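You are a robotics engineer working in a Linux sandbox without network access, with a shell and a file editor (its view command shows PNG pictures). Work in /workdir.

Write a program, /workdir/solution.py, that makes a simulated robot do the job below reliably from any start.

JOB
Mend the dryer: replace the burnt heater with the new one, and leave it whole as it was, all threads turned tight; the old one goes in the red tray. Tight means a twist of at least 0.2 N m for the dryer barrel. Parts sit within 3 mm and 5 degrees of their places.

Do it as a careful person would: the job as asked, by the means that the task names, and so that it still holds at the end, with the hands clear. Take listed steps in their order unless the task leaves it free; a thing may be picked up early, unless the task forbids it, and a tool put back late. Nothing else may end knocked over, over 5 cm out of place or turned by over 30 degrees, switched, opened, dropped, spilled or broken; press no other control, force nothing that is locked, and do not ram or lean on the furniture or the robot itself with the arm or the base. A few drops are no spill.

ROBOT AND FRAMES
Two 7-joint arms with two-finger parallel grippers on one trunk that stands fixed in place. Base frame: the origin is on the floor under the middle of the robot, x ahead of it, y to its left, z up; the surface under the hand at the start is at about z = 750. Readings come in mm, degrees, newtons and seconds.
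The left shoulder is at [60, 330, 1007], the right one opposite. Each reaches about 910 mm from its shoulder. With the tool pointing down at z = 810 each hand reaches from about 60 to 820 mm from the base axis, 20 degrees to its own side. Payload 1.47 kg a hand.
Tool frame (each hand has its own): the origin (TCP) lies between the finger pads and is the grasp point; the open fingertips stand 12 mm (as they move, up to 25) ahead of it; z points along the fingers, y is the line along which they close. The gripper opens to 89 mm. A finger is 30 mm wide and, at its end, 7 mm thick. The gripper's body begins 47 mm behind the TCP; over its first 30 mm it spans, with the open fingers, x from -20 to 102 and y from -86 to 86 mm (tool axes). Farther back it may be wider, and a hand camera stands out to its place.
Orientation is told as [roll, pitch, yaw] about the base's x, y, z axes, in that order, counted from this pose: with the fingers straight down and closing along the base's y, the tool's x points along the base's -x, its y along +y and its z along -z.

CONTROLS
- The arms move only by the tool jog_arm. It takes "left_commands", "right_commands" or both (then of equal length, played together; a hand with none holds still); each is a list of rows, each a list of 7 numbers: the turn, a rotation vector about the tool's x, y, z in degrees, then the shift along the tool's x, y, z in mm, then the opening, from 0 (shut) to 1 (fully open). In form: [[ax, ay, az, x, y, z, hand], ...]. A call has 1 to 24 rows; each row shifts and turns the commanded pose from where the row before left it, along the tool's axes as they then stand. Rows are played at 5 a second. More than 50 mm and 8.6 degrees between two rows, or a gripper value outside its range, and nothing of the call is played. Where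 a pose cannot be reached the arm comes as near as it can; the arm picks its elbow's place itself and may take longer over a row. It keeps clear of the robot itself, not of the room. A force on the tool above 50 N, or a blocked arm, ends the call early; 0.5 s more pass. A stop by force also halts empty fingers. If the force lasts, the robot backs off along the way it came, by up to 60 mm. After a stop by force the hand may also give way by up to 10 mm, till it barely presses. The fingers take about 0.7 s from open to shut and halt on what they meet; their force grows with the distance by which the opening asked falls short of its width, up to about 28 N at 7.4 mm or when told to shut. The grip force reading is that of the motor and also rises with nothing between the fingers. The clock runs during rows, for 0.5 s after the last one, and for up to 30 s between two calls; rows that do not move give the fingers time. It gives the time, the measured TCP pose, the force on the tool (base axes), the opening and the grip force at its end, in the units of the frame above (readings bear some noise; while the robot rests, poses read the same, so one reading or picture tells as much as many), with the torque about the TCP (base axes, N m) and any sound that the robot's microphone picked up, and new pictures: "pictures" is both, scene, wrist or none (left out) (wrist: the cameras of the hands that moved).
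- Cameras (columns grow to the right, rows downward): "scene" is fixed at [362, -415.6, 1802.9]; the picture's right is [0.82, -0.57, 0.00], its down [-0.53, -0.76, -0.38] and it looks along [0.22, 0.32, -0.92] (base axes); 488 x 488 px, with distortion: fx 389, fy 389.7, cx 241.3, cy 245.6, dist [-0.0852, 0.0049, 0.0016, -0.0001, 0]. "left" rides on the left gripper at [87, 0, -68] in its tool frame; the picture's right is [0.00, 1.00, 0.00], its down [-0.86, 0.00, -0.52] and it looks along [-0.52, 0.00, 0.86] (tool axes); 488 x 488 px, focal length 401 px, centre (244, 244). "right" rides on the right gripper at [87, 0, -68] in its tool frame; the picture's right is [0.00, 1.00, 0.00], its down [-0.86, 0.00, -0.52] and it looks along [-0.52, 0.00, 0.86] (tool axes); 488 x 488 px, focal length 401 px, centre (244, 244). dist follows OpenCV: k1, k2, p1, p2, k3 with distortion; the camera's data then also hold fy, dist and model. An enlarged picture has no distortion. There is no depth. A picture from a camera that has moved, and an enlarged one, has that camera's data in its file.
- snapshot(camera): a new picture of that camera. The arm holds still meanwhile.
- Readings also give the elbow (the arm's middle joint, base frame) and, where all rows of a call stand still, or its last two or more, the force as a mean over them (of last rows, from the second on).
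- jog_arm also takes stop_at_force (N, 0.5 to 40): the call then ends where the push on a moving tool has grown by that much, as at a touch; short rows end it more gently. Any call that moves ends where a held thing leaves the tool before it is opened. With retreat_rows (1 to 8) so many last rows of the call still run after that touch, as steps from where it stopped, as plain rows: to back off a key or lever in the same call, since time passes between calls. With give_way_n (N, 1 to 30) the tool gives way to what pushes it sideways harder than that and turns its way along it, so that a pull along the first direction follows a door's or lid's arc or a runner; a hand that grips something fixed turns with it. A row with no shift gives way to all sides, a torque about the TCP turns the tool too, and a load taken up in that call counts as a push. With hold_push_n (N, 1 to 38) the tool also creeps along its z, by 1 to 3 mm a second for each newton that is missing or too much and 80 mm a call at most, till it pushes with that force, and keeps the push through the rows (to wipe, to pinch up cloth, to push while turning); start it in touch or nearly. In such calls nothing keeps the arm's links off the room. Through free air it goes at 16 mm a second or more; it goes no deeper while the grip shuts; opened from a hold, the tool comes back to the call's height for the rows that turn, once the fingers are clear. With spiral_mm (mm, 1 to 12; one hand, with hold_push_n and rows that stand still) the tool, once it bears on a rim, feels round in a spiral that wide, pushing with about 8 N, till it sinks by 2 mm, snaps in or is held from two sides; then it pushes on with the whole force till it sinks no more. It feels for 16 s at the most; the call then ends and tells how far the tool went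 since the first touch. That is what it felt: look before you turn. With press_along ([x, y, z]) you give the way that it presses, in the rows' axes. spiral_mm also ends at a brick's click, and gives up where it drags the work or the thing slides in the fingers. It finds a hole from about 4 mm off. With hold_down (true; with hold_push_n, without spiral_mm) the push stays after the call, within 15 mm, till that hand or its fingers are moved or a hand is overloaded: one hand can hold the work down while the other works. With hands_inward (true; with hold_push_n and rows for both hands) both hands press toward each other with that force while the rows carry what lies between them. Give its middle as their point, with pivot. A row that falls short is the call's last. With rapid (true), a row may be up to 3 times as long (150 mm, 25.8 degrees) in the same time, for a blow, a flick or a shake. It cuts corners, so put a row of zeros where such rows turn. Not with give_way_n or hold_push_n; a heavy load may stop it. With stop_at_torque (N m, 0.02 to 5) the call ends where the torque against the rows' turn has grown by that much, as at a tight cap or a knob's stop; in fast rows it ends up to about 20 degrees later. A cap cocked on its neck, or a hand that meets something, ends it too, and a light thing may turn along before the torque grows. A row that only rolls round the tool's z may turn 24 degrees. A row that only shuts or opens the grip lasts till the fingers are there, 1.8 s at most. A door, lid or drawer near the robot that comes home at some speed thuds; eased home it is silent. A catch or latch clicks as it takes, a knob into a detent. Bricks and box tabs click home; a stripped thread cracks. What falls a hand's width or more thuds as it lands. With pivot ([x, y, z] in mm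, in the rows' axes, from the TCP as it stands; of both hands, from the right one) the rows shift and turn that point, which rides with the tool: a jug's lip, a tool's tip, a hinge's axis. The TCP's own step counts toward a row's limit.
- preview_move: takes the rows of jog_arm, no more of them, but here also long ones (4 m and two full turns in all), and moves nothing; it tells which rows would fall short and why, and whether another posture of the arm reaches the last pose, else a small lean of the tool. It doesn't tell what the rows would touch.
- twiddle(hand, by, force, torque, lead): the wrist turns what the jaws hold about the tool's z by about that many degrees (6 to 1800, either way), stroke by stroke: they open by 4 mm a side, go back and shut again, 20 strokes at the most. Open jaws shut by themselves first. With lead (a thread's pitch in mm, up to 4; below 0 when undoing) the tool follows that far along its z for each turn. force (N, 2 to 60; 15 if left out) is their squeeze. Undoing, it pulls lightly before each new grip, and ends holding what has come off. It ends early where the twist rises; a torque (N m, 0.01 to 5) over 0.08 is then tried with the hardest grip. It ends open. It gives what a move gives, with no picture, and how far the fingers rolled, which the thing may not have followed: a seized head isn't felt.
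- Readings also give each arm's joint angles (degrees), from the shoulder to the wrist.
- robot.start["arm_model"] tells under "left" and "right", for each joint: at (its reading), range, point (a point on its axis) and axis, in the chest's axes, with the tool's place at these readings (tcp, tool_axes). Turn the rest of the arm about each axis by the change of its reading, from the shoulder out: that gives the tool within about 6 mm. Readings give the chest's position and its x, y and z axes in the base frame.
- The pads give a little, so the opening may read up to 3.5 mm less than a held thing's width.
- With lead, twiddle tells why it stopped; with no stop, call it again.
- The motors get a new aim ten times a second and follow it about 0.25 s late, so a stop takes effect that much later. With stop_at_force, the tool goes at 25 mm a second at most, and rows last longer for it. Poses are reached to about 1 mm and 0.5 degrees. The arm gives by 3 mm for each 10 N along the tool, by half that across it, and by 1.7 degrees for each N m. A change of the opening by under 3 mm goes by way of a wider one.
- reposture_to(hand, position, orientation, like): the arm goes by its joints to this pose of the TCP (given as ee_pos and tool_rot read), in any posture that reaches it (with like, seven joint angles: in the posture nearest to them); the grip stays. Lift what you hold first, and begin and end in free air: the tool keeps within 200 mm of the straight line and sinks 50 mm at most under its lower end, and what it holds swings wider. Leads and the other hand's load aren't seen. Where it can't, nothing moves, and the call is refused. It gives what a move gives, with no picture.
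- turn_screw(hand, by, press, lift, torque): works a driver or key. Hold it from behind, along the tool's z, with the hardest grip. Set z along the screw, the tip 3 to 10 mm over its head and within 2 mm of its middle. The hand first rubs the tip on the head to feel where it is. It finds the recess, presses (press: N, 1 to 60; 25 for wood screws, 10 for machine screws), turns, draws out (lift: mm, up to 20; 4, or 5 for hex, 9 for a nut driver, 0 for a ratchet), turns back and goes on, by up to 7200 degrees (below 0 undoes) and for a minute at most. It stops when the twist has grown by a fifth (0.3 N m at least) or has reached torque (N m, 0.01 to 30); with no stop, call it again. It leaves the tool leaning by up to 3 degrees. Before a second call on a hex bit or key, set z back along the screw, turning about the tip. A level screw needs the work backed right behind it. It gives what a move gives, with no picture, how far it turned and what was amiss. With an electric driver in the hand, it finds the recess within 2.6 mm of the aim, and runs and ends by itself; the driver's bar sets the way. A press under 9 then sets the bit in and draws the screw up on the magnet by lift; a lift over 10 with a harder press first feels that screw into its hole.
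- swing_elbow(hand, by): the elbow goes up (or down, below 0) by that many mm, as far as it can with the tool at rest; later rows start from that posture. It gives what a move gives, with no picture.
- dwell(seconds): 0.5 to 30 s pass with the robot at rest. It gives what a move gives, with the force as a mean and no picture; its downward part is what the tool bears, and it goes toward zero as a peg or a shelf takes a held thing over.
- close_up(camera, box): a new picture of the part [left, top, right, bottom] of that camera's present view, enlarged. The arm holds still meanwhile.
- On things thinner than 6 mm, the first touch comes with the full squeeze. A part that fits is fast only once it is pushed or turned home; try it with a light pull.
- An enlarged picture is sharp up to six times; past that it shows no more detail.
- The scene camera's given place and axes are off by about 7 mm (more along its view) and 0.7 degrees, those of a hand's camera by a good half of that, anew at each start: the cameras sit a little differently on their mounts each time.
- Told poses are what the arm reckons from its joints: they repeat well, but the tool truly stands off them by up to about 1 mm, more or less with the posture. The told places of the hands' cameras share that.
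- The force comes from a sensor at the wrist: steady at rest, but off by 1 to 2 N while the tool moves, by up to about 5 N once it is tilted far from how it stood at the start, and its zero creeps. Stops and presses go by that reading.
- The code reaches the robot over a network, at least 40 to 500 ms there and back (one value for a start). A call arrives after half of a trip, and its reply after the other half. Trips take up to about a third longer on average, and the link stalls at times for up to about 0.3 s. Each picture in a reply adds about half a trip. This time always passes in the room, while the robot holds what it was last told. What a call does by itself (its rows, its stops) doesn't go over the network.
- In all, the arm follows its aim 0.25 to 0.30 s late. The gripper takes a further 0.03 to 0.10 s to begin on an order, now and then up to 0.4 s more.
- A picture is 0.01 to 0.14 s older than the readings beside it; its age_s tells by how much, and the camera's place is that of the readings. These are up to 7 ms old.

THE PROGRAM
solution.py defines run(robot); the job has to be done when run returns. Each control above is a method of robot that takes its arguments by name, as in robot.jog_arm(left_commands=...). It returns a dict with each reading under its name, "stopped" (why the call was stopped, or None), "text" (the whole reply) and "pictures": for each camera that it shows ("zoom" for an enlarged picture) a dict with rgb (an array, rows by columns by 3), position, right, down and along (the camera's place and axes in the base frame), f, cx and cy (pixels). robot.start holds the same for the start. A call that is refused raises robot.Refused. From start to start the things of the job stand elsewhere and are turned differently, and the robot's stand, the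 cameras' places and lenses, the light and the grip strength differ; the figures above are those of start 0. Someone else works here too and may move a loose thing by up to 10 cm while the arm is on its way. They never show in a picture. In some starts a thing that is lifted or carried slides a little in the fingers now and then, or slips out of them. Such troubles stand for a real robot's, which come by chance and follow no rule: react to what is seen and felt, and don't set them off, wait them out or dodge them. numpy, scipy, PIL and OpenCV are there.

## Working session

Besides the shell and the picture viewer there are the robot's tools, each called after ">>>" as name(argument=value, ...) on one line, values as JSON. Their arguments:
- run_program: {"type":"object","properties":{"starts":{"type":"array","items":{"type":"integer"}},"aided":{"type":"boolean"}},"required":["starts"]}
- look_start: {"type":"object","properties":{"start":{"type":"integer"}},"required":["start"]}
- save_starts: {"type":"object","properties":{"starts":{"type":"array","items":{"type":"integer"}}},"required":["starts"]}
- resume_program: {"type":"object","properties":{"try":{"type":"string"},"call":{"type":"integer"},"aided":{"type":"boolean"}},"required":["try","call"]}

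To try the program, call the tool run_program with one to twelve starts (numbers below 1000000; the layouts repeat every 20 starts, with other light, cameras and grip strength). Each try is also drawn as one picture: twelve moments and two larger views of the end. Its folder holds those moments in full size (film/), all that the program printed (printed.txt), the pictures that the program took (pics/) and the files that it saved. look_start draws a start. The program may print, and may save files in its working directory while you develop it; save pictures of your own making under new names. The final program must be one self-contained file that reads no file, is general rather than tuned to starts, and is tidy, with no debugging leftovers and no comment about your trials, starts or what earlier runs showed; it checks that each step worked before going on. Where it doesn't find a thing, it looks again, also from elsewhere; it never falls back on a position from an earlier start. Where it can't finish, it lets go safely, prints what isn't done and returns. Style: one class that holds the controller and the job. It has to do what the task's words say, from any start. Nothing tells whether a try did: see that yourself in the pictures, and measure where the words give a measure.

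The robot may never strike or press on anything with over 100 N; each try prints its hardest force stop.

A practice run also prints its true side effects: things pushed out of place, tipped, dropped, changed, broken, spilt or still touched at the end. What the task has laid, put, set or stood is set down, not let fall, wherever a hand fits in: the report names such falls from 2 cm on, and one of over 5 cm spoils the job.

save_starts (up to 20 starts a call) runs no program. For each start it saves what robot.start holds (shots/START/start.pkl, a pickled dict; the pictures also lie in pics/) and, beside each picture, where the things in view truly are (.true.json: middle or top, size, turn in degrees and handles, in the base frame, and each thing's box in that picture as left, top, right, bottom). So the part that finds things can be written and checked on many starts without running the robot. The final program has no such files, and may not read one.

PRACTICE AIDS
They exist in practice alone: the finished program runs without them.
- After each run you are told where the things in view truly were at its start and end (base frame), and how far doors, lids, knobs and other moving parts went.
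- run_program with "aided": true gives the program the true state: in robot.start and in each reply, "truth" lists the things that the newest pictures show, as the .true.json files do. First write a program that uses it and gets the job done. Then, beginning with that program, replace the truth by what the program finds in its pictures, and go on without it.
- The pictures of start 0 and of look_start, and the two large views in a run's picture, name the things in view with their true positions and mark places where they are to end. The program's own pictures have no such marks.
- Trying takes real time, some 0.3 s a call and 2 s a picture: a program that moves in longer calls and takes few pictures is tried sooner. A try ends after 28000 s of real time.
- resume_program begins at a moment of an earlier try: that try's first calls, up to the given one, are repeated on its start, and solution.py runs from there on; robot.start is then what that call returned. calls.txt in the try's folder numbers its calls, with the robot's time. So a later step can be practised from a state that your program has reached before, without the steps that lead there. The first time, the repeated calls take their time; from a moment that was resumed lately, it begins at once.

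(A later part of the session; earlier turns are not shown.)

```bash
cd /workdir/dev; cat job.py
```

```text
# ---------------------------------------------------------------- the job

# Heights of the parts' feet on the assembled dryer.
SEAT = {"barrel": DESK + 54, "heat shield": DESK + 67, "new heater": DESK + 64, "burnt heater": DESK + 64,
        "dryer body": DESK + 64}
# How far above its foot a part is held, and how wide it is there.
HOLD = {"barrel": (76, 57), "heat shield": (38, 47), "new heater": (37, 38), "burnt heater": (37, 38)}
THREAD_TURN, THREAD_RISE, STROKE = 1080.0, 6.0, 216.0
TIGHT = 0.35
TRAY_FLOOR = DESK + 4

SIDE = {"left": 1, "right": -1}
WORK_YAW = 20.0
WRIST_LENGTH, ARM_REACH = 247.0, 712.0
TO_TOOL = np.array([-1.0, 1.0, -1.0])


class DryerMender:
    """Replaces the dryer's heater. Hand poses are the tool's with z up and x ahead.

    LookupError means that a thing is not where it should be, so the step can be
    tried anew; RuntimeError means that the job cannot go on.
    """

    def __init__(self, robot):
        self.robot = robot
        self.now = dict(robot.start)
        self.opening = {hand: 1.0 for hand in SIDE}
        self.mount = {hand: np.eye(4) for hand in SIDE}
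        self.camera_to_hand = {hand: np.linalg.inv(told_camera(robot.start["pictures"][hand])) @ self.hand_pose(hand)
                               for hand in SIDE}
        self.held = {hand: None for hand in SIDE}
        self.grasp = {}
        self.where = {}
        self.stack_top = SEAT["barrel"] + BARREL.height
        self.bars_yaw = None

    # ------------------------------------------------------------ motion

    def hand_pose(self, hand):
        turn = Rotation.from_euler("xyz", self.now[f"{hand}_tool_rot"], degrees=True)
        return pose(self.now[f"{hand}_ee_pos"], turn.as_rotvec(degrees=True))

    def load(self, hand):
        """Force and torque on the resting tool."""
        self.now.update(self.robot.dwell(seconds=0.5))
        return np.array(self.now[f"{hand}_force"]), np.array(self.now[f"{hand}_moment"])

    def winding(self, hand, where):
        """How far a hand pose is rolled toward the side on which the wrist has room."""
        return (SIDE[hand] * yaw_of(where) + 50) % 360 - 50

    def work_pose(self, hand, position, winding=WORK_YAW):
        return upright(position, SIDE[hand] * winding)

    def overreach(self, hand, where):
        shoulder = apply(pose(self.now["chest position"]), (60, 330 * SIDE[hand], 0))
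        return np.linalg.norm(apply(where, (0, 0, WRIST_LENGTH)) - shoulder) - ARM_REACH

    def play(self, hand, rows, **stops):
        """Play rows of (turn, shift) in the hand's axes; tells whether one of the stops ended them."""
        rows = [[*map(float, turn * TO_TOOL), *map(float, shift * TO_TOOL), self.opening[hand]] for turn, shift in rows]
        for first in range(0, len(rows), 24):
            self.now.update(self.robot.jog_arm(**{f"{hand}_commands": rows[first:first + 24]}, **stops))
            if self.now["stopped"]:
                break
        stopped = self.now["stopped"]
        if self.held[hand]:
            if stopped:
                self.load(hand)
            if self.now[f"{hand}_gripper_width"] < HOLD[self.held[hand].name][1] - 9:
                shape, self.held[hand] = self.held[hand], None
                raise LookupError(f"the {shape.name} left the fingers")
        if stopped and not stops:
            raise RuntimeError(f"the {hand} arm was stopped: {stopped}")
        return bool(stopped)

    def move(self, hand, goal, step=40.0, touch=None):
        """Go straight to a hand pose; with `touch` (N), tells whether a push that hard ended the move."""
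        if self.overreach(hand, goal) > 4:
            raise RuntimeError(f"a place is out of the {hand} arm's reach")
        start = self.hand_pose(hand)
        ends = [np.array([*where[:3, 3], *turn_of(where @ upright((0, 0, 0), -yaw_of(where)))[:2],
                          SIDE[hand] * self.winding(hand, where)]) for where in (start, goal)]
        span = ends[1] - ends[0]
        count = int(max(np.linalg.norm(span[:3]) / step, np.linalg.norm(span[3:]) / 7.5)) + 1
        path = [pose(way[:3], (*way[3:5], 0)) @ upright((0, 0, 0), way[5]) for way in np.linspace(*ends, count + 1)]
        steps = [np.linalg.inv(a) @ b for a, b in zip(path, path[1:])] + [np.eye(4)] * (0 if touch else 2)
        if self.play(hand, [(turn_of(s), s[:3, 3]) for s in steps], **({"stop_at_force": touch} if touch else {})):
            return True
        miss = np.linalg.inv(goal) @ self.hand_pose(hand)
        if np.linalg.norm(miss[:3, 3]) > 12 or np.linalg.norm(turn_of(miss)) > 4:
            raise RuntimeError(f"the {hand} arm fell short of its goal")
        return False

    def settle(self, hand, goal):
        """Work off what the arm's friction leaves of a move."""
        for _ in range(4):
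            miss = np.linalg.inv(goal) @ self.hand_pose(hand)
            if np.linalg.norm(miss[:2, 3]) < 0.25 and abs(miss[2, 3]) < 0.6 and tilt_of(miss) < 0.2:
                return
            self.move(hand, goal)

    def rise(self, hand, by, step=20.0):
        self.move(hand, shifted(self.hand_pose(hand), (0, 0, by)), step)

    def travel(self, hand, goal, clear=0.0):
        """Go up, across and down, keeping the hand and what it holds above the work."""
        start = self.hand_pose(hand)
        if np.linalg.norm(goal[:2, 3] - start[:2, 3]) > 20 or abs(self.winding(hand, goal) - self.winding(hand, start)) > 20:
            below = 25.0 if self.held[hand] is None else -self.grasp[hand][2, 3]
            level = max(self.stack_top + below + 32, DESK + 175, clear)
            if start[2, 3] < level - 5:
                self.rise(hand, level - start[2, 3])
            if goal[2, 3] < level - 5:
                self.move(hand, shifted(goal, (0, 0, level - goal[2, 3])))
        self.move(hand, goal, 30.0)

    def roll(self, hand, by, step=24.0, **stops):
        count = int(np.ceil(abs(by) / step))
        return self.play(hand, [(np.array([0, 0, by / count]), np.zeros(3))] * count, **stops)

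    def set_fingers(self, hand, width):
        self.held[hand] = None
        self.opening[hand] = min(width / OPEN, 1.0)
        self.play(hand, [(np.zeros(3), np.zeros(3))] * 2)

    def grip(self, hand, shape):
        self.set_fingers(hand, 0)
        if abs(self.now[f"{hand}_gripper_width"] - HOLD[shape.name][1]) > 6:
            self.set_fingers(hand, OPEN)
            raise LookupError(f"the fingers did not close on the {shape.name}")
        self.held[hand] = shape

    def release(self, hand):
        self.set_fingers(hand, HOLD[self.held[hand].name][1] + 18)

    def rest(self, hand):
        self.travel(hand, self.work_pose(hand, (400, 420 * SIDE[hand], DESK + 330)))

    # ------------------------------------------------------------ seeing

    def look(self, hand, shape=None, where=None, margin=15.0):
        """A picture from the hand's camera: all of its view, or enlarged on a shape."""
        box = [0, 0, SIZE, SIZE]
        if shape:
            lens = self.robot.start["pictures"][hand]
            camera = self.hand_pose(hand) @ np.linalg.inv(self.camera_to_hand[hand]) @ self.mount[hand]
            whole = SimpleNamespace(camera=camera, f=lens["f"], centre=np.array([lens["cx"], lens["cy"]]))
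            rims = [polar(shape.radius + margin, np.arange(0, 360, 20), z) for z in (-margin / 2, shape.height)]
            pixels = np.clip(project(whole, apply(where, np.concatenate(rims)))[0], 0, SIZE)
            side = int(np.clip(np.ptp(pixels, axis=0).max(), SIZE / 5, SIZE))
            left, top = np.clip((pixels.min(0) + pixels.max(0) - side) / 2, 0, SIZE - side).astype(int).tolist()
            box = [left, top, left + side, top + side]
        picture = self.robot.close_up(camera=hand, box=box)["pictures"]["zoom"]
        view = make_view(picture, self.mount[hand], told_camera(picture) @ self.camera_to_hand[hand],
                         self.now[f"{hand}_gripper_width"])
        return view

    def viewpoints(self, hand, centre):
        """Hand poses high over the desk that look at a spot, then at what lies around it."""
        for x, y in ((0, 0), (-110, 0), (60, 170), (60, -170), (-110, 170), (-110, -170), (0, 330), (0, -330)):
            where = self.work_pose(hand, (max(centre[0] + x - 90, 280), centre[1] + y - SIDE[hand] * 35, DESK + 340))
            while self.overreach(hand, where) > -15:
                where = shifted(where, -15 * unit(where[:3, 3] - (60, 330 * SIDE[hand], DESK + 340)))
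            if SIDE[hand] * where[1, 3] > -130:
                yield where

    def search(self, hand, shape, centre, z):
        """Look round from high up for a shape that stands at height z."""
        for viewpoint in self.viewpoints(hand, centre):
            self.travel(hand, viewpoint)
            self.set_fingers(hand, OPEN)
            wide = self.look(hand)
            if shape is TRAY:
                found = best_fit(wide, TRAY, red_rectangles(wide)[:2], [5, 5, 0, 0, 0, 5], (5, 4, 3, 2, 1, 0.6))
                if found.support > 0.6:
                    return found.pose
                continue
            if shape is HEATER:
                guesses = [upright(spot) for spot in copper_spots(wide)]
            else:
                guesses = sweep(wide, shape.key or shape, upright(onto_plane(wide, wide.centre, z)), 360, 4, grain=2.2)
            for guess in guesses:
                found = find_standing(self.look(hand, shape, guess, 30), shape, guess, 24, shape is HEATER)
                if found.support > 0.58:
                    return found.pose
        raise RuntimeError(f"the {shape.name} is nowhere to be seen")

    def inspect(self, hand, shape, guess, leaning=False, winding=WORK_YAW):
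        """Measure a standing shape from close above; None if it is not near the guess."""
        for _ in range(3):
            top = apply(guess, (0, 0, shape.height))
            viewpoint = self.work_pose(hand, top + (0, 0, 45), winding)
            self.travel(hand, viewpoint)
            found = find_standing(self.look(hand, shape, guess, 20), shape, guess, 16, leaning)
            if found.support < 0.55:
                return None
            guess = found.pose
            if np.linalg.norm(apply(guess, (0, 0, shape.height)) - top) < 8:
                break
        return guess

    def calibrate(self, hand, shape, guess):
        """Find how the camera truly sits on the hand, from views all round a standing shape."""
        views, places, z = [], [], guess[2, 3]
        for above, winding in ((110, WORK_YAW), (40, WORK_YAW), (40, WORK_YAW + 105), (40, WORK_YAW + 210)):
            goal = self.work_pose(hand, [*guess[:2, 3], z + shape.height + above], winding)
            if winding == WORK_YAW:
                self.travel(hand, goal)
            else:
                self.roll(hand, SIDE[hand] * 105)
                self.move(hand, goal)
            view = self.look(hand, shape, guess, 25)
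            found = max((find_standing(view, shape, shifted(guess, (0, 0, dz)), 20) for dz in (-8, 0, 8)),
                        key=lambda result: result.support)
            if found.support < 0.45:
                raise RuntimeError(f"the {hand} camera does not make out the {shape.name}")
            views.append(view)
            places.append(found.pose[:3, 3] - (0, 0, z))
            if len(views) == 1:
                guess = shifted(found.pose, (0, 0, z - found.pose[2, 3]))
        slopes = np.vstack([np.hstack([-view.told[:3, :3], np.eye(3)[:, :2]]) for view in views])
        rough = np.linalg.lstsq(slopes, np.concatenate(places), rcond=None)[0]
        found = fit(views, shape, upright([*rough[3:], z], yaw_of(guess)), [2, 2, 0, 0, 0, 2 if shape.period else 0],
                    mount=pose(rough[:3]))
        if found.support < 0.55:
            raise RuntimeError(f"the {hand} camera's views of the {shape.name} do not agree")
        self.mount[hand] = found.mount
        return found.pose

    def check_grasp(self, hand):
        """Measure anew how the held part sits in the fingers; gives its pose."""
        shape = self.held[hand]
        guess = self.hand_pose(hand) @ self.grasp[hand]
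        view = self.look(hand, shape, shifted(guess, (0, 0, -8)), 12)
        found = find_held(view, shape, guess)
        if found.support < 0.5:
            raise RuntimeError(f"the {shape.name} cannot be made out in the fingers")
        self.grasp[hand] = np.linalg.inv(view.hand) @ found.pose
        return found.pose

    # ---------------------------------------------------------- planning

    def obstacles(self, but):
        """What is known to stand on the desk, as upright cylinders: x, y, radius, top."""
        jig = self.where["jig"]
        posts = [(*jig[:2, 3], 34, self.stack_top), (*jig[:2, 3], 56, DESK + 42)]
        posts += [(*apply(jig, (x, 0, 0))[:2], 42, DESK + 52) for x in (60, 100, 135)]
        if "red tray" in self.where:
            posts += [(*apply(self.where["red tray"], np.add(a, np.subtract(b, a) * t))[:2], 8, DESK + 30)
                      for a, b in rim(68, 53, 0, 0) for t in np.linspace(0, 1, 12)]
        posts += [(*self.where[shape.name][:2, 3], shape.radius, self.where[shape.name][2, 3] + shape.height)
                  for shape in (BARREL, SHIELD, BURNT, HEATER) if shape.name in self.where and shape is not but]
        return np.array(posts)

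    def clearance(self, where, width, but):
        """Least distance of the gripper's lower corners from the obstacles."""
        corners = [(x, side * (width / 2 + out), z) for x in (-15, 15) for side in (-1, 1) for out, z in ((8, -22), (30, 15))]
        corners += [(x, y, 45) for x in (20, -20, -60, -102) for y in (-86, -43, 0, 43, 86)] + [(-125, 0, 50)]
        points, posts = apply(where, corners)[:, None], self.obstacles(but)
        aside = np.linalg.norm(points[..., :2] - posts[:, :2], axis=2) - posts[:, 2]
        return np.maximum(aside, points[..., 2] - posts[:, 3]).min()

    def best_hand_pose(self, hand, shape, choices, on_desk=True):
        """Of hand poses that all serve, the one best for the wrist, the reach and the things around."""
        def cost(where):
            winding = self.winding(hand, where)
            room = self.clearance(where, HOLD[shape.name][1] + 24, shape) if on_desk else np.inf
            return (abs(winding - WORK_YAW) + 30 * max(-winding, winding - 245, 0) + 20 * max(15 - room, 0)
                    + 100 * max(self.overreach(hand, where), 0))
        return min(choices, key=cost)

    def free_spot(self, hand, shape):
        """A bare place on the desk, on the hand's own side of the dryer, to stand a part on."""
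        dryer = self.where["jig"][:3, 3]
        wish = dryer + (-85, 250 * SIDE[hand], 0)
        for viewpoint in self.viewpoints(hand, wish):
            self.travel(hand, viewpoint)
            self.set_fingers(hand, OPEN)
            view = self.look(hand)
            posts = self.obstacles(shape)
            spots = [wish + (x, y, 0) for x in range(-60, 121, 15) for y in range(-210, 211, 15)]
            spots = [spot for spot in spots
                     if (np.linalg.norm(spot[:2] - posts[:, :2], axis=1) - posts[:, 2]).min() > 55
                     and self.overreach(hand, upright(spot + (0, 0, 230))) < -15
                     and self.clearance(self.work_pose(hand, spot + (0, 0, HOLD[shape.name][0])), OPEN, shape) > 18]
            shares = clutter(view, spots, 62)
            if len(spots) and shares.min() < 0.1:
                return min(zip(spots, shares), key=lambda item: np.linalg.norm(item[0] - wish) + 3000 * item[1])[0]
        raise RuntimeError("there is no free place on the desk")

    # ---------------------------------------------------------- handling

    def close_on(self, hand, shape, where, goal):
        """Lower the open hand over a part to the pose `goal` and grip it."""
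        depth, width = HOLD[shape.name]
        self.travel(hand, goal @ pose((0, 0, shape.height - depth + 30)))
        self.set_fingers(hand, width + 24)
        blocked = self.move(hand, goal @ pose((0, 0, 6)), 4.0, touch=4)
        if not blocked:
            self.settle(hand, goal)
            view = self.look(hand, shape, where, 12)
            found = find_held(view, shape, where)
            self.grasp[hand] = np.linalg.inv(view.hand) @ found.pose
        if blocked or found.support < 0.5 or np.linalg.norm(found.pose[:3, 3] - where[:3, 3]) > 4:
            self.rise(hand, shape.height - depth + 35)
            raise LookupError(f"the {shape.name} is not between the fingers")
        self.grip(hand, shape)

    def grip_poses(self, shape, where):
        spins = range(90, 450, 60) if shape.period == 60 else range(0, 360, 5)
        return [where @ upright((0, 0, HOLD[shape.name][0]), spin) for spin in spins]

    def pick_from_desk(self, hand, shape):
        """Find a part wherever it stands on the desk and lift it."""
        leaning = shape is HEATER
        where = self.inspect(hand, shape, self.where[shape.name], leaning)
        if where is None:
            where = self.inspect(hand, shape, self.search(hand, shape, self.where[shape.name][:3, 3], DESK), leaning)
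        if where is None:
            raise LookupError(f"the {shape.name} has moved")
        self.where[shape.name] = where
        self.close_on(hand, shape, where, self.best_hand_pose(hand, shape, self.grip_poses(shape, where)))
        del self.where[shape.name]
        self.rise(hand, 40, 10.0)
        self.check_grasp(hand)

    def lift_off(self, hand, top):
        """Draw the held part straight up until it is well above `top`, the height of what stays."""
        self.stack_top = top
        for _ in range(3):
            foot = (self.hand_pose(hand) @ self.grasp[hand])[2, 3]
            if foot > top + 26:
                return
            self.rise(hand, top + 32 - foot, 8.0)
            self.check_grasp(hand)

    def carry_over(self, hand, target, on_desk):
        """Bring the held part upright over its target; gives the hand pose that would put it there."""
        shape = self.held[hand]
        turns = np.arange(0, 360, 5 if on_desk else shape.period or 360)
        choices = [target @ upright((0, 0, 0), turn) @ np.linalg.inv(self.grasp[hand]) for turn in turns]
        goal = self.best_hand_pose(hand, shape, choices, on_desk)
        target = goal @ self.grasp[hand]
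        self.travel(hand, shifted(goal, (0, 0, 45 if on_desk else self.stack_top + 32 - target[2, 3])))
        self.check_grasp(hand)
        return target

    def set_down(self, hand, spot):
        """Stand the held part on a level spot, feeling for it, and draw the hand back."""
        shape = self.held[hand]
        target = self.carry_over(hand, upright(spot), True)
        self.move(hand, shifted(target, (0, 0, 25)) @ np.linalg.inv(self.grasp[hand]), 10.0)
        touched = self.move(hand, shifted(target, (0, 0, -8)) @ np.linalg.inv(self.grasp[hand]), 2.0, touch=3)
        where = self.check_grasp(hand)
        if not touched or abs(where[2, 3] - spot[2]) > 4:
            self.rise(hand, 40, 10.0)
            raise RuntimeError(f"the {shape.name} found no footing")
        self.release(hand)
        self.where[shape.name] = upright(where[:3, 3], yaw_of(where))
        self.rise(hand, shape.height - HOLD[shape.name][0] + 45)

    def feel_ledge(self, hand, unloaded):
        """Press lightly, and tell from the torque on which side the held part's rim is caught."""
        self.rise(hand, -2.0)
        force, torque = np.subtract(self.load(hand), unloaded)
        self.rise(hand, 4.0)
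        return unit(np.array([-torque[1], torque[0], 0.0])) if force[2] > 1 else np.zeros(3)

    def fit_on(self, hand, target, slack=1.3):
        """Lower the held part over the stack onto its seat, edging off every ledge that it meets."""
        shape = self.held[hand]
        target = self.carry_over(hand, target, False)
        entry = self.stack_top - target[2, 3]
        self.move(hand, shifted(target, (0, 0, entry + 22)) @ np.linalg.inv(self.grasp[hand]))
        self.settle(hand, shifted(target, (0, 0, entry + 12)) @ np.linalg.inv(self.grasp[hand]))
        self.check_grasp(hand)
        self.settle(hand, shifted(target, (0, 0, entry + 5)) @ np.linalg.inv(self.grasp[hand]))
        unloaded = self.load(hand)
        aim = target
        for _ in range(14):
            self.move(hand, shifted(aim, (0, 0, -5)) @ np.linalg.inv(self.grasp[hand]), 2.0, touch=4)
            where = self.check_grasp(hand)
            above = where[2, 3] - target[2, 3]
            if above < slack:
                return where
            step = 0.7 * self.feel_ledge(hand, unloaded)
            aim = shifted(target, np.clip((where[:3, 3] - target[:3, 3] + step) * [1, 1, 0], -3, 3))
            self.settle(hand, shifted(aim, (0, 0, above + 2)) @ np.linalg.inv(self.grasp[hand]))
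        self.lift_off(hand, self.stack_top)
        raise RuntimeError(f"the {shape.name} does not go onto its seat")

    def press_home(self, hand):
        """Push the held part home, let go of it and draw the hand back."""
        shape = self.held[hand]
        self.rise(hand, -3.0)
        self.rise(hand, 0.0)
        self.release(hand)
        self.stack_top = SEAT[shape.name] + shape.height
        self.rise(hand, shape.height - HOLD[shape.name][0] + 45)

    def on_dryer(self, hand, shape, winding=WORK_YAW):
        """Measure a part that should sit on the dryer."""
        where = self.inspect(hand, shape, upright([*self.where["jig"][:2, 3], SEAT[shape.name]]), winding=winding)
        if where is None or abs(where[2, 3] - SEAT[shape.name]) > 2.5:
            raise RuntimeError(f"the {shape.name} does not sit on the dryer")
        return where

    # ------------------------------------------------------------- steps

    def find_things(self):
        self.rest("left")
        dryer = self.search("right", BARREL, (530, 0), SEAT["barrel"])
        view = self.look("right")
        plates = best_of(view, JIG, [upright([*dryer[:2, 3], DESK], yaw) for yaw in range(0, 360, 2)], 3)
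        handle = yaw_of(best_fit(view, JIG, plates, [3, 3, 0, 0, 0, 3], (4, 3, 2, 1, 0.6)).pose)
        dryer = self.calibrate("right", BARREL, upright([*dryer[:2, 3], SEAT["barrel"]]))
        self.where["jig"] = upright([*dryer[:2, 3], DESK], handle)
        self.where["red tray"] = self.search("right", TRAY, dryer[:2, 3] + (40, -250), DESK)
        self.where["new heater"] = self.search("left", HEATER, dryer[:2, 3] + (40, 280), DESK)
        self.rest("left")

    def take_off_barrel(self):
        hand = "right"
        spot = self.free_spot(hand, BARREL)
        where = self.on_dryer(hand, BARREL)
        axis = where[:3, 3] + (0, 0, HOLD["barrel"][0])
        self.close_on(hand, BARREL, where, self.work_pose(hand, axis, WORK_YAW + STROKE))
        turned = 0.0
        while True:
            self.roll(hand, STROKE)
            turned += STROKE
            if turned >= THREAD_TURN:
                self.roll(hand, 20)
                if self.comes_free(hand):
                    break
                if turned > 2 * THREAD_TURN:
                    raise RuntimeError("the barrel does not come off its thread")
            self.release(hand)
            self.roll(hand, SIDE[hand] * (WORK_YAW + STROKE - self.winding(hand, self.hand_pose(hand))))
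            self.settle(hand, self.work_pose(hand, axis + (0, 0, THREAD_RISE * min(turned / THREAD_TURN, 1)), WORK_YAW + STROKE))
            self.grip(hand, BARREL)
        self.grasp[hand] = upright((0, 0, -HOLD["barrel"][0]), -SIDE[hand] * WORK_YAW)
        self.lift_off(hand, SEAT["heat shield"] + SHIELD.height)
        self.set_down(hand, spot)

    def comes_free(self, hand):
        """Pull lightly: a barrel that is still on its thread brings the dryer's weight along."""
        self.rise(hand, 5.0, 2.0)
        if self.load(hand)[0][2] > -2.6:
            return True
        self.rise(hand, -5.0, 2.0)
        return False

    def take_off_shield(self):
        hand = "right"
        spot = self.free_spot(hand, SHIELD)
        where = self.on_dryer(hand, SHIELD)
        self.bars_yaw = yaw_of(where)
        self.close_on(hand, SHIELD, where, self.best_hand_pose(hand, SHIELD, self.grip_poses(SHIELD, where), False))
        self.rise(hand, 8.0, 2.0)
        for _ in range(8):
            self.now.update(self.robot.dwell(seconds=2))
            seat = upright([*where[:2, 3], SEAT["burnt heater"]])
            view = self.look(hand, BURNT, seat)
            view.blockers = [(SHIELD, view.hand @ self.grasp[hand])]
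            flange = best_of(view, BURNT, [shifted(seat, (0, 0, dz)) for dz in np.arange(-1, 10, 0.5)])[0]
            if flange[2, 3] < seat[2, 3] + 2.5:
                break
        self.lift_off(hand, SEAT["burnt heater"] + BURNT.height)
        self.set_down(hand, spot)

    def discard_burnt_heater(self):
        hand = "right"
        self.where["red tray"] = self.search(hand, TRAY, self.where["red tray"][:2, 3], DESK)
        where = self.on_dryer(hand, BURNT)
        self.close_on(hand, BURNT, where, self.best_hand_pose(hand, BURNT, self.grip_poses(BURNT, where), False))
        self.lift_off(hand, SEAT["dryer body"] + BODY.height)
        self.set_down(hand, np.array([*self.where["red tray"][:2, 3], TRAY_FLOOR]))
        if self.inspect(hand, BURNT, self.where["burnt heater"]) is None:
            raise RuntimeError("the burnt heater is not in the tray")
        self.rest(hand)

    def fit_new_heater(self):
        hand = "left"
        jig = self.where["jig"]
        body = self.calibrate(hand, BODY, upright([*jig[:2, 3], SEAT["dryer body"]], yaw_of(jig)))
        self.pick_from_desk(hand, HEATER)
        self.fit_on(hand, upright(body[:3, 3], yaw_of(jig)))
        self.press_home(hand)
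        self.on_dryer(hand, HEATER)
        self.rest(hand)

    def refit_shield(self):
        hand = "right"
        heater = self.on_dryer(hand, HEATER)
        self.pick_from_desk(hand, SHIELD)
        self.fit_on(hand, upright(heater[:3, 3] + (0, 0, 3), self.bars_yaw))
        self.press_home(hand)

    def refit_barrel(self):
        hand = "right"
        shield = self.on_dryer(hand, SHIELD)
        self.pick_from_desk(hand, BARREL)
        where = self.fit_on(hand, upright([*shield[:2, 3], shield[2, 3] - 13 + THREAD_RISE]), 2.6)
        self.stack_top = SEAT["barrel"] + BARREL.height + THREAD_RISE
        self.tighten(hand, where)
        self.release(hand)
        self.rise(hand, 85)
        self.on_dryer(hand, BARREL)

    def tighten(self, hand, where):
        turned = 0.0
        axis = self.hand_pose(hand)[:3, 3]
        while turned < 1.6 * THREAD_TURN:
            before = self.winding(hand, self.hand_pose(hand))
            self.rise(hand, -1.2)
            slow = turned > THREAD_TURN - 1.2 * STROKE
            stopped = self.roll(hand, -STROKE + (30 if slow else 0), 24.0, stop_at_torque=0.2)
            for _ in range(16 if slow or stopped else 0):
                torque = self.load(hand)[1][2]
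                if torque > TIGHT:
                    return
                self.roll(hand, -np.clip((TIGHT - torque) / 0.025, 2, 8))
                if self.winding(hand, self.hand_pose(hand)) > 270:
                    break
            turned += self.winding(hand, self.hand_pose(hand)) - before
            self.release(hand)
            self.roll(hand, SIDE[hand] * (WORK_YAW - self.winding(hand, self.hand_pose(hand))))
            self.settle(hand, self.work_pose(hand, axis - (0, 0, THREAD_RISE * min(turned / THREAD_TURN, 1))))
            self.grip(hand, BARREL)
        raise RuntimeError("the barrel does not tighten")

    def run(self):
        steps = [("find the dryer, the tray and the new heater", self.find_things),
                 ("take off the barrel", self.take_off_barrel),
                 ("take off the heat shield", self.take_off_shield),
                 ("put the burnt heater in the red tray", self.discard_burnt_heater),
                 ("fit the new heater", self.fit_new_heater),
                 ("refit the heat shield", self.refit_shield),
                 ("screw the barrel on tight", self.refit_barrel),
                 ("move the hands clear", lambda: self.rest("right"))]
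        for index, (_, step) in enumerate(steps):
            try:
                step()
            except (LookupError, RuntimeError, self.robot.Refused) as trouble:
                print(f"Stopped because {trouble}. Not done: " + "; ".join(name for name, _ in steps[index:]) + ".")
                return


def run(robot):
    DryerMender(robot).run()
```

```bash
cd /workdir/dev; cat hook.py; cat build.sh; cat dt.py; ls /workdir /workdir/runs
```

```text
# ======== development logging (not part of the final program)
import sys as _sys, pickle as _pk, traceback as _tb, functools as _ft, time as _time
_L=open('log.txt','w'); _S=SimpleNamespace(depth=0,n=0,truth={},job=None,view=None)
np.set_printoptions(precision=1,suppress=True,linewidth=200)
def _log(*a): print(' '*_S.depth+' '.join(str(x) for x in a),file=_L,flush=True)
def _f(x):
    if isinstance(x,np.ndarray) and x.shape==(4,4): return '<%s %s>'%(' '.join('%.1f'%v for v in x[:3,3]),' '.join('%.1f'%v for v in [*turn_of(x@upright((0,0,0),-yaw_of(x)))[:2],yaw_of(x)]))
    if isinstance(x,SimpleNamespace):
        if hasattr(x,'support'): return '%s sup %.2f'%(_f(x.pose),x.support)
        return getattr(x,'name','view')
    if isinstance(x,float): return '%.2f'%x
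    if isinstance(x,tuple): return '('+' '.join(_f(v) if not isinstance(v,np.ndarray) else np.array2string(v,precision=2) for v in x)+')'
    return str(x)[:60]
class _R:
    def __init__(s,r): s._r=r; s.start=r.start; s.Refused=r.Refused; s.calls=0
    def __getattr__(s,n):
        fn=getattr(s._r,n)
        def call(**kw):
            o=fn(**kw); s.calls+=1
            tr=o.get('truth')
            if tr and n in('close_up','snapshot'): _S.truth={t['name']:t for t in (tr['things'] if isinstance(tr,dict) else tr) if 'centre' in t}
            if n=='jog_arm':
                h='left' if 'left_commands' in kw else 'right'
                ex=[l[:140] for l in o['text'].split('\n') if not l.startswith(('left_','right_','chest','clock','truth','stopped in row')) and 'allow a turn' not in l and l.strip()]
                _log('.%d t%.0f %s n%d'%(s.calls,o['clock'],h[0],len(kw[h+'_commands'])),*o[h+'_ee_pos'],'|',*o[h+'_tool_rot'],'F',*o[h+'_force'],'M',*o[h+'_moment'],'w',o[h+'_gripper_width'],'J7',round(o[h+'_joint angles'][6]),'STOP '+o['stopped'][:90] if o['stopped'] else '',ex or '')
            return o
        return call
_NAMES={'barrel':('dryer barrel',45),'heat shield':('heat shield',27.5),'new heater':('new heater',24),'burnt heater':('burnt heater',24)}
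def _wrapv(name):
    fn=globals()[name]
    def w(view,shape,*a,**k):
        r=fn(view,shape,*a,**k); e=''
        if shape.name in _NAMES and _NAMES[shape.name][0] in _S.truth:
            t=_S.truth[_NAMES[shape.name][0]]; e='err %s ttilt %s tyaw %s'%(apply(r.pose,(0,0,_NAMES[shape.name][1]))-t['centre'],t['tilt'],t['yaw'])
        _log('~',name,'v%d'%getattr(view,'n',-1),shape.name,_f(r),e)
        _pk.dump((getattr(view,'n',-1),name,shape.name,r.pose,r.support),_FITS); _FITS.flush()
        return r
    globals()[name]=w
_FITS=open('fits.pkl','wb'); _VIEWS=open('views.pkl','wb')
for _n in('find_standing','find_held','find_lying'):
    if _n in globals(): _wrapv(_n)
_mv=make_view
def make_view(picture,mount,hand,opening):
    v=_mv(picture,mount,hand,opening); _S.n+=1; v.n=_S.n
    _pk.dump((_S.n,{**picture,'rgb':cv2.imencode('.png',picture['rgb'])[1]},mount,hand,opening,_S.truth),_VIEWS); _VIEWS.flush()
    return v
def _wrap(name):
    fn=getattr(DryerMender,name)
    @_ft.wraps(fn)
    def w(self,*a,**k):
        _log('>',name,*map(_f,a),'call',self.robot.calls); _S.depth+=1
        if _S.depth==1 or name in('fit_on','tighten','pick_from_desk'): _pk.dump({k:v for k,v in vars(self).items() if k not in('robot','now')}|{'cam':{h:{k:v for k,v in self.robot.start['pictures'][h].items() if k!='rgb'} for h in SIDE}},open('state_%d.pkl'%self.robot.calls,'wb'))
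        try: r=fn(self,*a,**k)
        except Exception as e: _S.depth-=1; _log('!',name,repr(e)); raise
        _S.depth-=1
        if r is not None: _log('<',name,_f(r), _f(self.mount[a[0]]) if name=='calibrate' else '')
        return r
    setattr(DryerMender,name,w)
for _n,_v in list(vars(DryerMender).items()):
    if callable(_v) and _n not in('__init__','run','hand_pose','winding','work_pose','overreach','play','move','rise','travel','roll','set_fingers','look','viewpoints','obstacles','clearance','grip_poses','best_hand_pose','settle','release','attempt'): _wrap(_n)
def run(robot):
    t=_time.process_time()
    try: DryerMender(_R(robot)).run()
    except Exception: _log(_tb.format_exc()); print('CRASH',_tb.format_exc()[-600:])
    _log('cpu',_time.process_time()-t)
#!/bin/bash
cd /workdir/dev; cat vis.py job.py "$@" > ../solution.py; python -c "import ast;ast.parse(open('/workdir/solution.py').read())"; python -m pyflakes ../solution.py 2>/dev/null | head
import pickle,glob,sys,cv2,numpy as np
sys.path.insert(0,'/workdir/dev')
from vis import *
from scipy.spatial.transform import Rotation as Rot
R0=np.diag([-1.,1.,-1.])
def toolpose(o,h):
    T=np.eye(4); T[:3,:3]=Rot.from_euler('xyz',o[h+'_tool_rot'],degrees=True).as_matrix(); T[:3,3]=o[h+'_ee_pos']; return T
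RUNS=sorted(glob.glob('/workdir/runs/01[12]_start*'),key=lambda s:int(s.split('start')[1]))
def load(d,n,mount=np.eye(4)):
    f=glob.glob(f'{d}/{n}*.pkl')
    if not f: return None,None
    f=sorted(f)[0]
    pic,T,o=pickle.load(open(f,'rb')); h='left' if '_l_' in f else 'right'
    v=make_view(pic,mount[h] if isinstance(mount,dict) else mount,toolpose(o,h),o[h+'_gripper_width']); v.raw=pic['rgb']; v.h=h
    return v,T
def draw(v,items,S=1,gamma=.75,text='',sp=1.5):
    im=np.ascontiguousarray((255*(np.clip(v.rgb/200,0,1))**gamma).astype(np.uint8)[...,::-1]) if not hasattr(v,'raw') else np.ascontiguousarray((255*(v.raw/255.)**gamma).astype(np.uint8)[...,::-1])
    im=cv2.resize(im,None,fx=S,fy=S,interpolation=cv2.INTER_CUBIC if S>=1 else cv2.INTER_AREA)
    for shape,where in items:
        p,t,r,_=outline(v,shape,where,sp)
        if not len(p): continue
        uv=project(v,apply(where,p))[0]
        for (a,b),k in zip((uv+.5)*S-.5,r): cv2.circle(im,(int(round(a*16)),int(round(b*16))),10,(255,0,255) if k else (0,255,0),-1,cv2.LINE_AA,4)
    cv2.putText(im,text,(4,14),0,.5,(0,255,255),1)
    return im
def sheet(I,cols,f='/workdir/v.png'):
    I=list(I)
    while len(I)%cols: I.append(np.zeros_like(I[0]))
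    cv2.imwrite(f,np.vstack([np.hstack(I[i:i+cols]) for i in range(0,len(I),cols)]))
np.set_printoptions(precision=2,suppress=True,linewidth=170)
/workdir:
dev
e1.py
e2.py
e3.py
e4.py
e5.py
e6.py
e7.py
e8.py
e9.py
lib.py
libA.py
m_left.jpg
m_right.jpg
m_scene.jpg
mk.sh
mo.py
pics
runs
shots
show.py
solution.py
start0
v.png

/workdir/runs:
002_start3
003_start3
004_start0
005_start0
006_start0
007_start0
008_start2
009_start2
010_start1
010_start10
010_start16
010_start5
011_start1
011_start10
011_start16
011_start5
012_start0
012_start11
012_start12
012_start13
012_start14
012_start2
012_start3
012_start4
012_start6
012_start7
012_start8
012_start9
```

```bash
cd /workdir/dev; ./build.sh hook.py; wc -l ../solution.py
```

```text
1043 ../solution.py
```

>>> run_program(starts=[0,1,5], aided=true)

```text
start 0: the program ran to its end; ended at 689 s after 353 calls; force stops 0; side effects: none; picture: runs/013_start0/film.png
truly, at the start (base frame, mm): new heater middle [507.0, 184.0, 779.0], turned -28.0 degrees; front grille middle [480.0, 15.0, 874.0], turned -90.0 degrees; dryer barrel middle [480.0, 15.0, 849.0], turned -90.0 degrees; dryer nozzle middle [480.0, 15.0, 903.0], turned -90.0 degrees; red tray top [551.0, -240.0, 754.0], turned -97.0 degrees; spare dryer body middle [480.0, -44.0, 793.0], turned -90.0 degrees; dryer jig middle [480.0, -30.0, 775.0], turned -90.0 degrees; red tray middle [551.0, -240.0, 765.0], turned -97.0 degrees; heater board middle [552.0, 246.0, 754.0], turned -99.0 degrees; spray trigger middle [736.0, -30.0, 917.0], turned to -0.0 degrees (shut 0.0, open 20.0)
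truly, at the end (base frame, mm): new heater middle [481.0, 16.0, 838.0], turned -31.0 degrees; front grille middle [481.0, 15.0, 874.0], turned -92.0 degrees; dryer barrel middle [481.0, 15.0, 849.0], turned -90.0 degrees; dryer nozzle middle [481.0, 15.0, 903.0], turned -90.0 degrees; burnt heater middle [552.0, -241.0, 778.0], turned -106.0 degrees; red tray top [552.0, -240.0, 754.0], turned -97.0 degrees; heater board middle [552.0, 246.0, 754.0], turned -99.0 degrees; red tray middle [552.0, -240.0, 765.0], turned -97.0 degrees; mug middle [660.0, -495.0, 792.0], turned -125.0 degrees; coaster middle [430.0, -670.0, 753.0], turned -78.0 degrees; teaspoon middle [555.0, -700.0, 757.0], turned 98.0 degrees
truly, parts that move: spray trigger turns from 0 (shut) to 20 (open) degrees: -0 at the start, -0 to -0 on the way, -0 at the end; kettle switch turns from 0 (shut) to 14 (open) degrees: 0 at the start, 0 to 0 on the way, 0 at the end; middle desk drawer slides from 0 (shut) to 350 (open) mm: 0 at the start, 0 to 0 on the way, 0 at the end; kettle lid turns from 0 (shut) to 80 (open) degrees: -0 at the start, -0 to -0 on the way, -0 at the end; left desk drawer slides from 0 (shut) to 350 (open) mm: 0 at the start, 0 to 0 on the way, 0 at the end

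start 1: the program ran to its end; ended at 230 s after 118 calls; force stops 0; side effects: hd grille is still touched; picture: runs/013_start1/film.png
truly, at the start (base frame, mm): new heater middle [571.0, 146.0, 782.0], turned 157.0 degrees; front grille middle [480.0, -85.0, 874.0], turned -90.0 degrees; dryer barrel middle [480.0, -85.0, 849.0], turned -90.0 degrees; dryer nozzle middle [480.0, -85.0, 903.0], turned -90.0 degrees; red tray top [548.0, -334.0, 754.0], turned -81.0 degrees; spare dryer body middle [480.0, -144.0, 793.0], turned -90.0 degrees; heater board middle [518.0, 120.0, 754.0], turned -104.0 degrees; dryer jig middle [480.0, -130.0, 775.0], turned -90.0 degrees; red tray middle [548.0, -334.0, 765.0], turned -81.0 degrees; spray trigger middle [736.0, -130.0, 917.0], turned to -0.0 degrees (shut 0.0, open 20.0)
truly, at the end (base frame, mm): new heater middle [571.0, 146.0, 782.0], turned 157.0 degrees; heat shield middle [480.0, -85.0, 844.0], turned -95.0 degrees; front grille middle [394.0, -485.0, 840.0], turned -91.0 degrees; dryer barrel middle [396.0, -335.0, 795.0], turned -91.0 degrees; dryer nozzle middle [396.0, -336.0, 849.0], turned -91.0 degrees; burnt heater middle [480.0, -86.0, 838.0], turned -98.0 degrees; red tray top [548.0, -334.0, 754.0], turned -81.0 degrees; red tray middle [548.0, -334.0, 765.0], turned -81.0 degrees; mug middle [660.0, -595.0, 792.0], turned -125.0 degrees; coaster middle [430.0, -770.0, 753.0], turned -78.0 degrees; middle desk drawer middle [520.0, -302.0, 628.0], slid to 0.0 (shut 0.0, open 350.0); teaspoon middle [555.0, -800.0, 757.0], turned 98.0 degrees; teaspoon middle [600.0, -795.0, 757.0], turned 94.0 degrees; dryer jig middle [480.0, -130.0, 775.0], turned -90.0 degrees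; spare dryer body middle [480.0, -144.0, 793.0], turned -90.0 degrees; mug middle [700.0, -735.0, 792.0], turned -140.0 degrees
truly, parts that move: spray trigger turns from 0 (shut) to 20 (open) degrees: -0 at the start, -0 to -0 on the way, -0 at the end; kettle switch turns from 0 (shut) to 14 (open) degrees: 0 at the start, 0 to 0 on the way, 0 at the end; middle desk drawer slides from 0 (shut) to 350 (open) mm: 0 at the start, 0 to 0 on the way, 0 at the end; top pedestal drawer slides from 0 (shut) to 350 (open) mm: 0 at the start, 0 to 0 on the way, 0 at the end
Stopped because the heat shield found no footing. Not done: take off the heat shield; put the burnt heater in the red tray; fit the new heater; refit the heat shield; screw the barrel on tight; move the hands clear.

start 5: the program ran to its end; ended at 8 s after 6 calls; force stops 0; side effects: none; picture: runs/013_start5/film.png
truly, at the start (base frame, mm): new heater middle [573.0, 175.0, 774.0], turned 142.0 degrees; front grille middle [630.0, 15.0, 874.0], turned -90.0 degrees; dryer barrel middle [630.0, 15.0, 849.0], turned -90.0 degrees; dryer nozzle middle [630.0, 15.0, 903.0], turned -90.0 degrees; red tray top [716.0, -241.0, 754.0], turned -96.0 degrees; spare dryer body middle [630.0, -44.0, 793.0], turned -90.0 degrees
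truly, at the end (base frame, mm): new heater middle [573.0, 175.0, 774.0], turned 142.0 degrees; front grille middle [630.0, 15.0, 874.0], turned -90.0 degrees; dryer barrel middle [630.0, 15.0, 849.0], turned -90.0 degrees; dryer nozzle middle [630.0, 15.0, 903.0], turned -90.0 degrees; red tray top [716.0, -241.0, 754.0], turned -96.0 degrees; spare dryer body middle [630.0, -44.0, 793.0], turned -90.0 degrees; dryer jig middle [630.0, -30.0, 775.0], turned -90.0 degrees; heater board middle [679.0, 290.0, 754.0], turned -103.0 degrees
Stopped because a place is out of the right arm's reach. Not done: find the dryer, the tray and the new heater; take off the barrel; take off the heat shield; put the burnt heater in the red tray; fit the new heater; refit the heat shield; screw the barrel on tight; move the hands clear.
```

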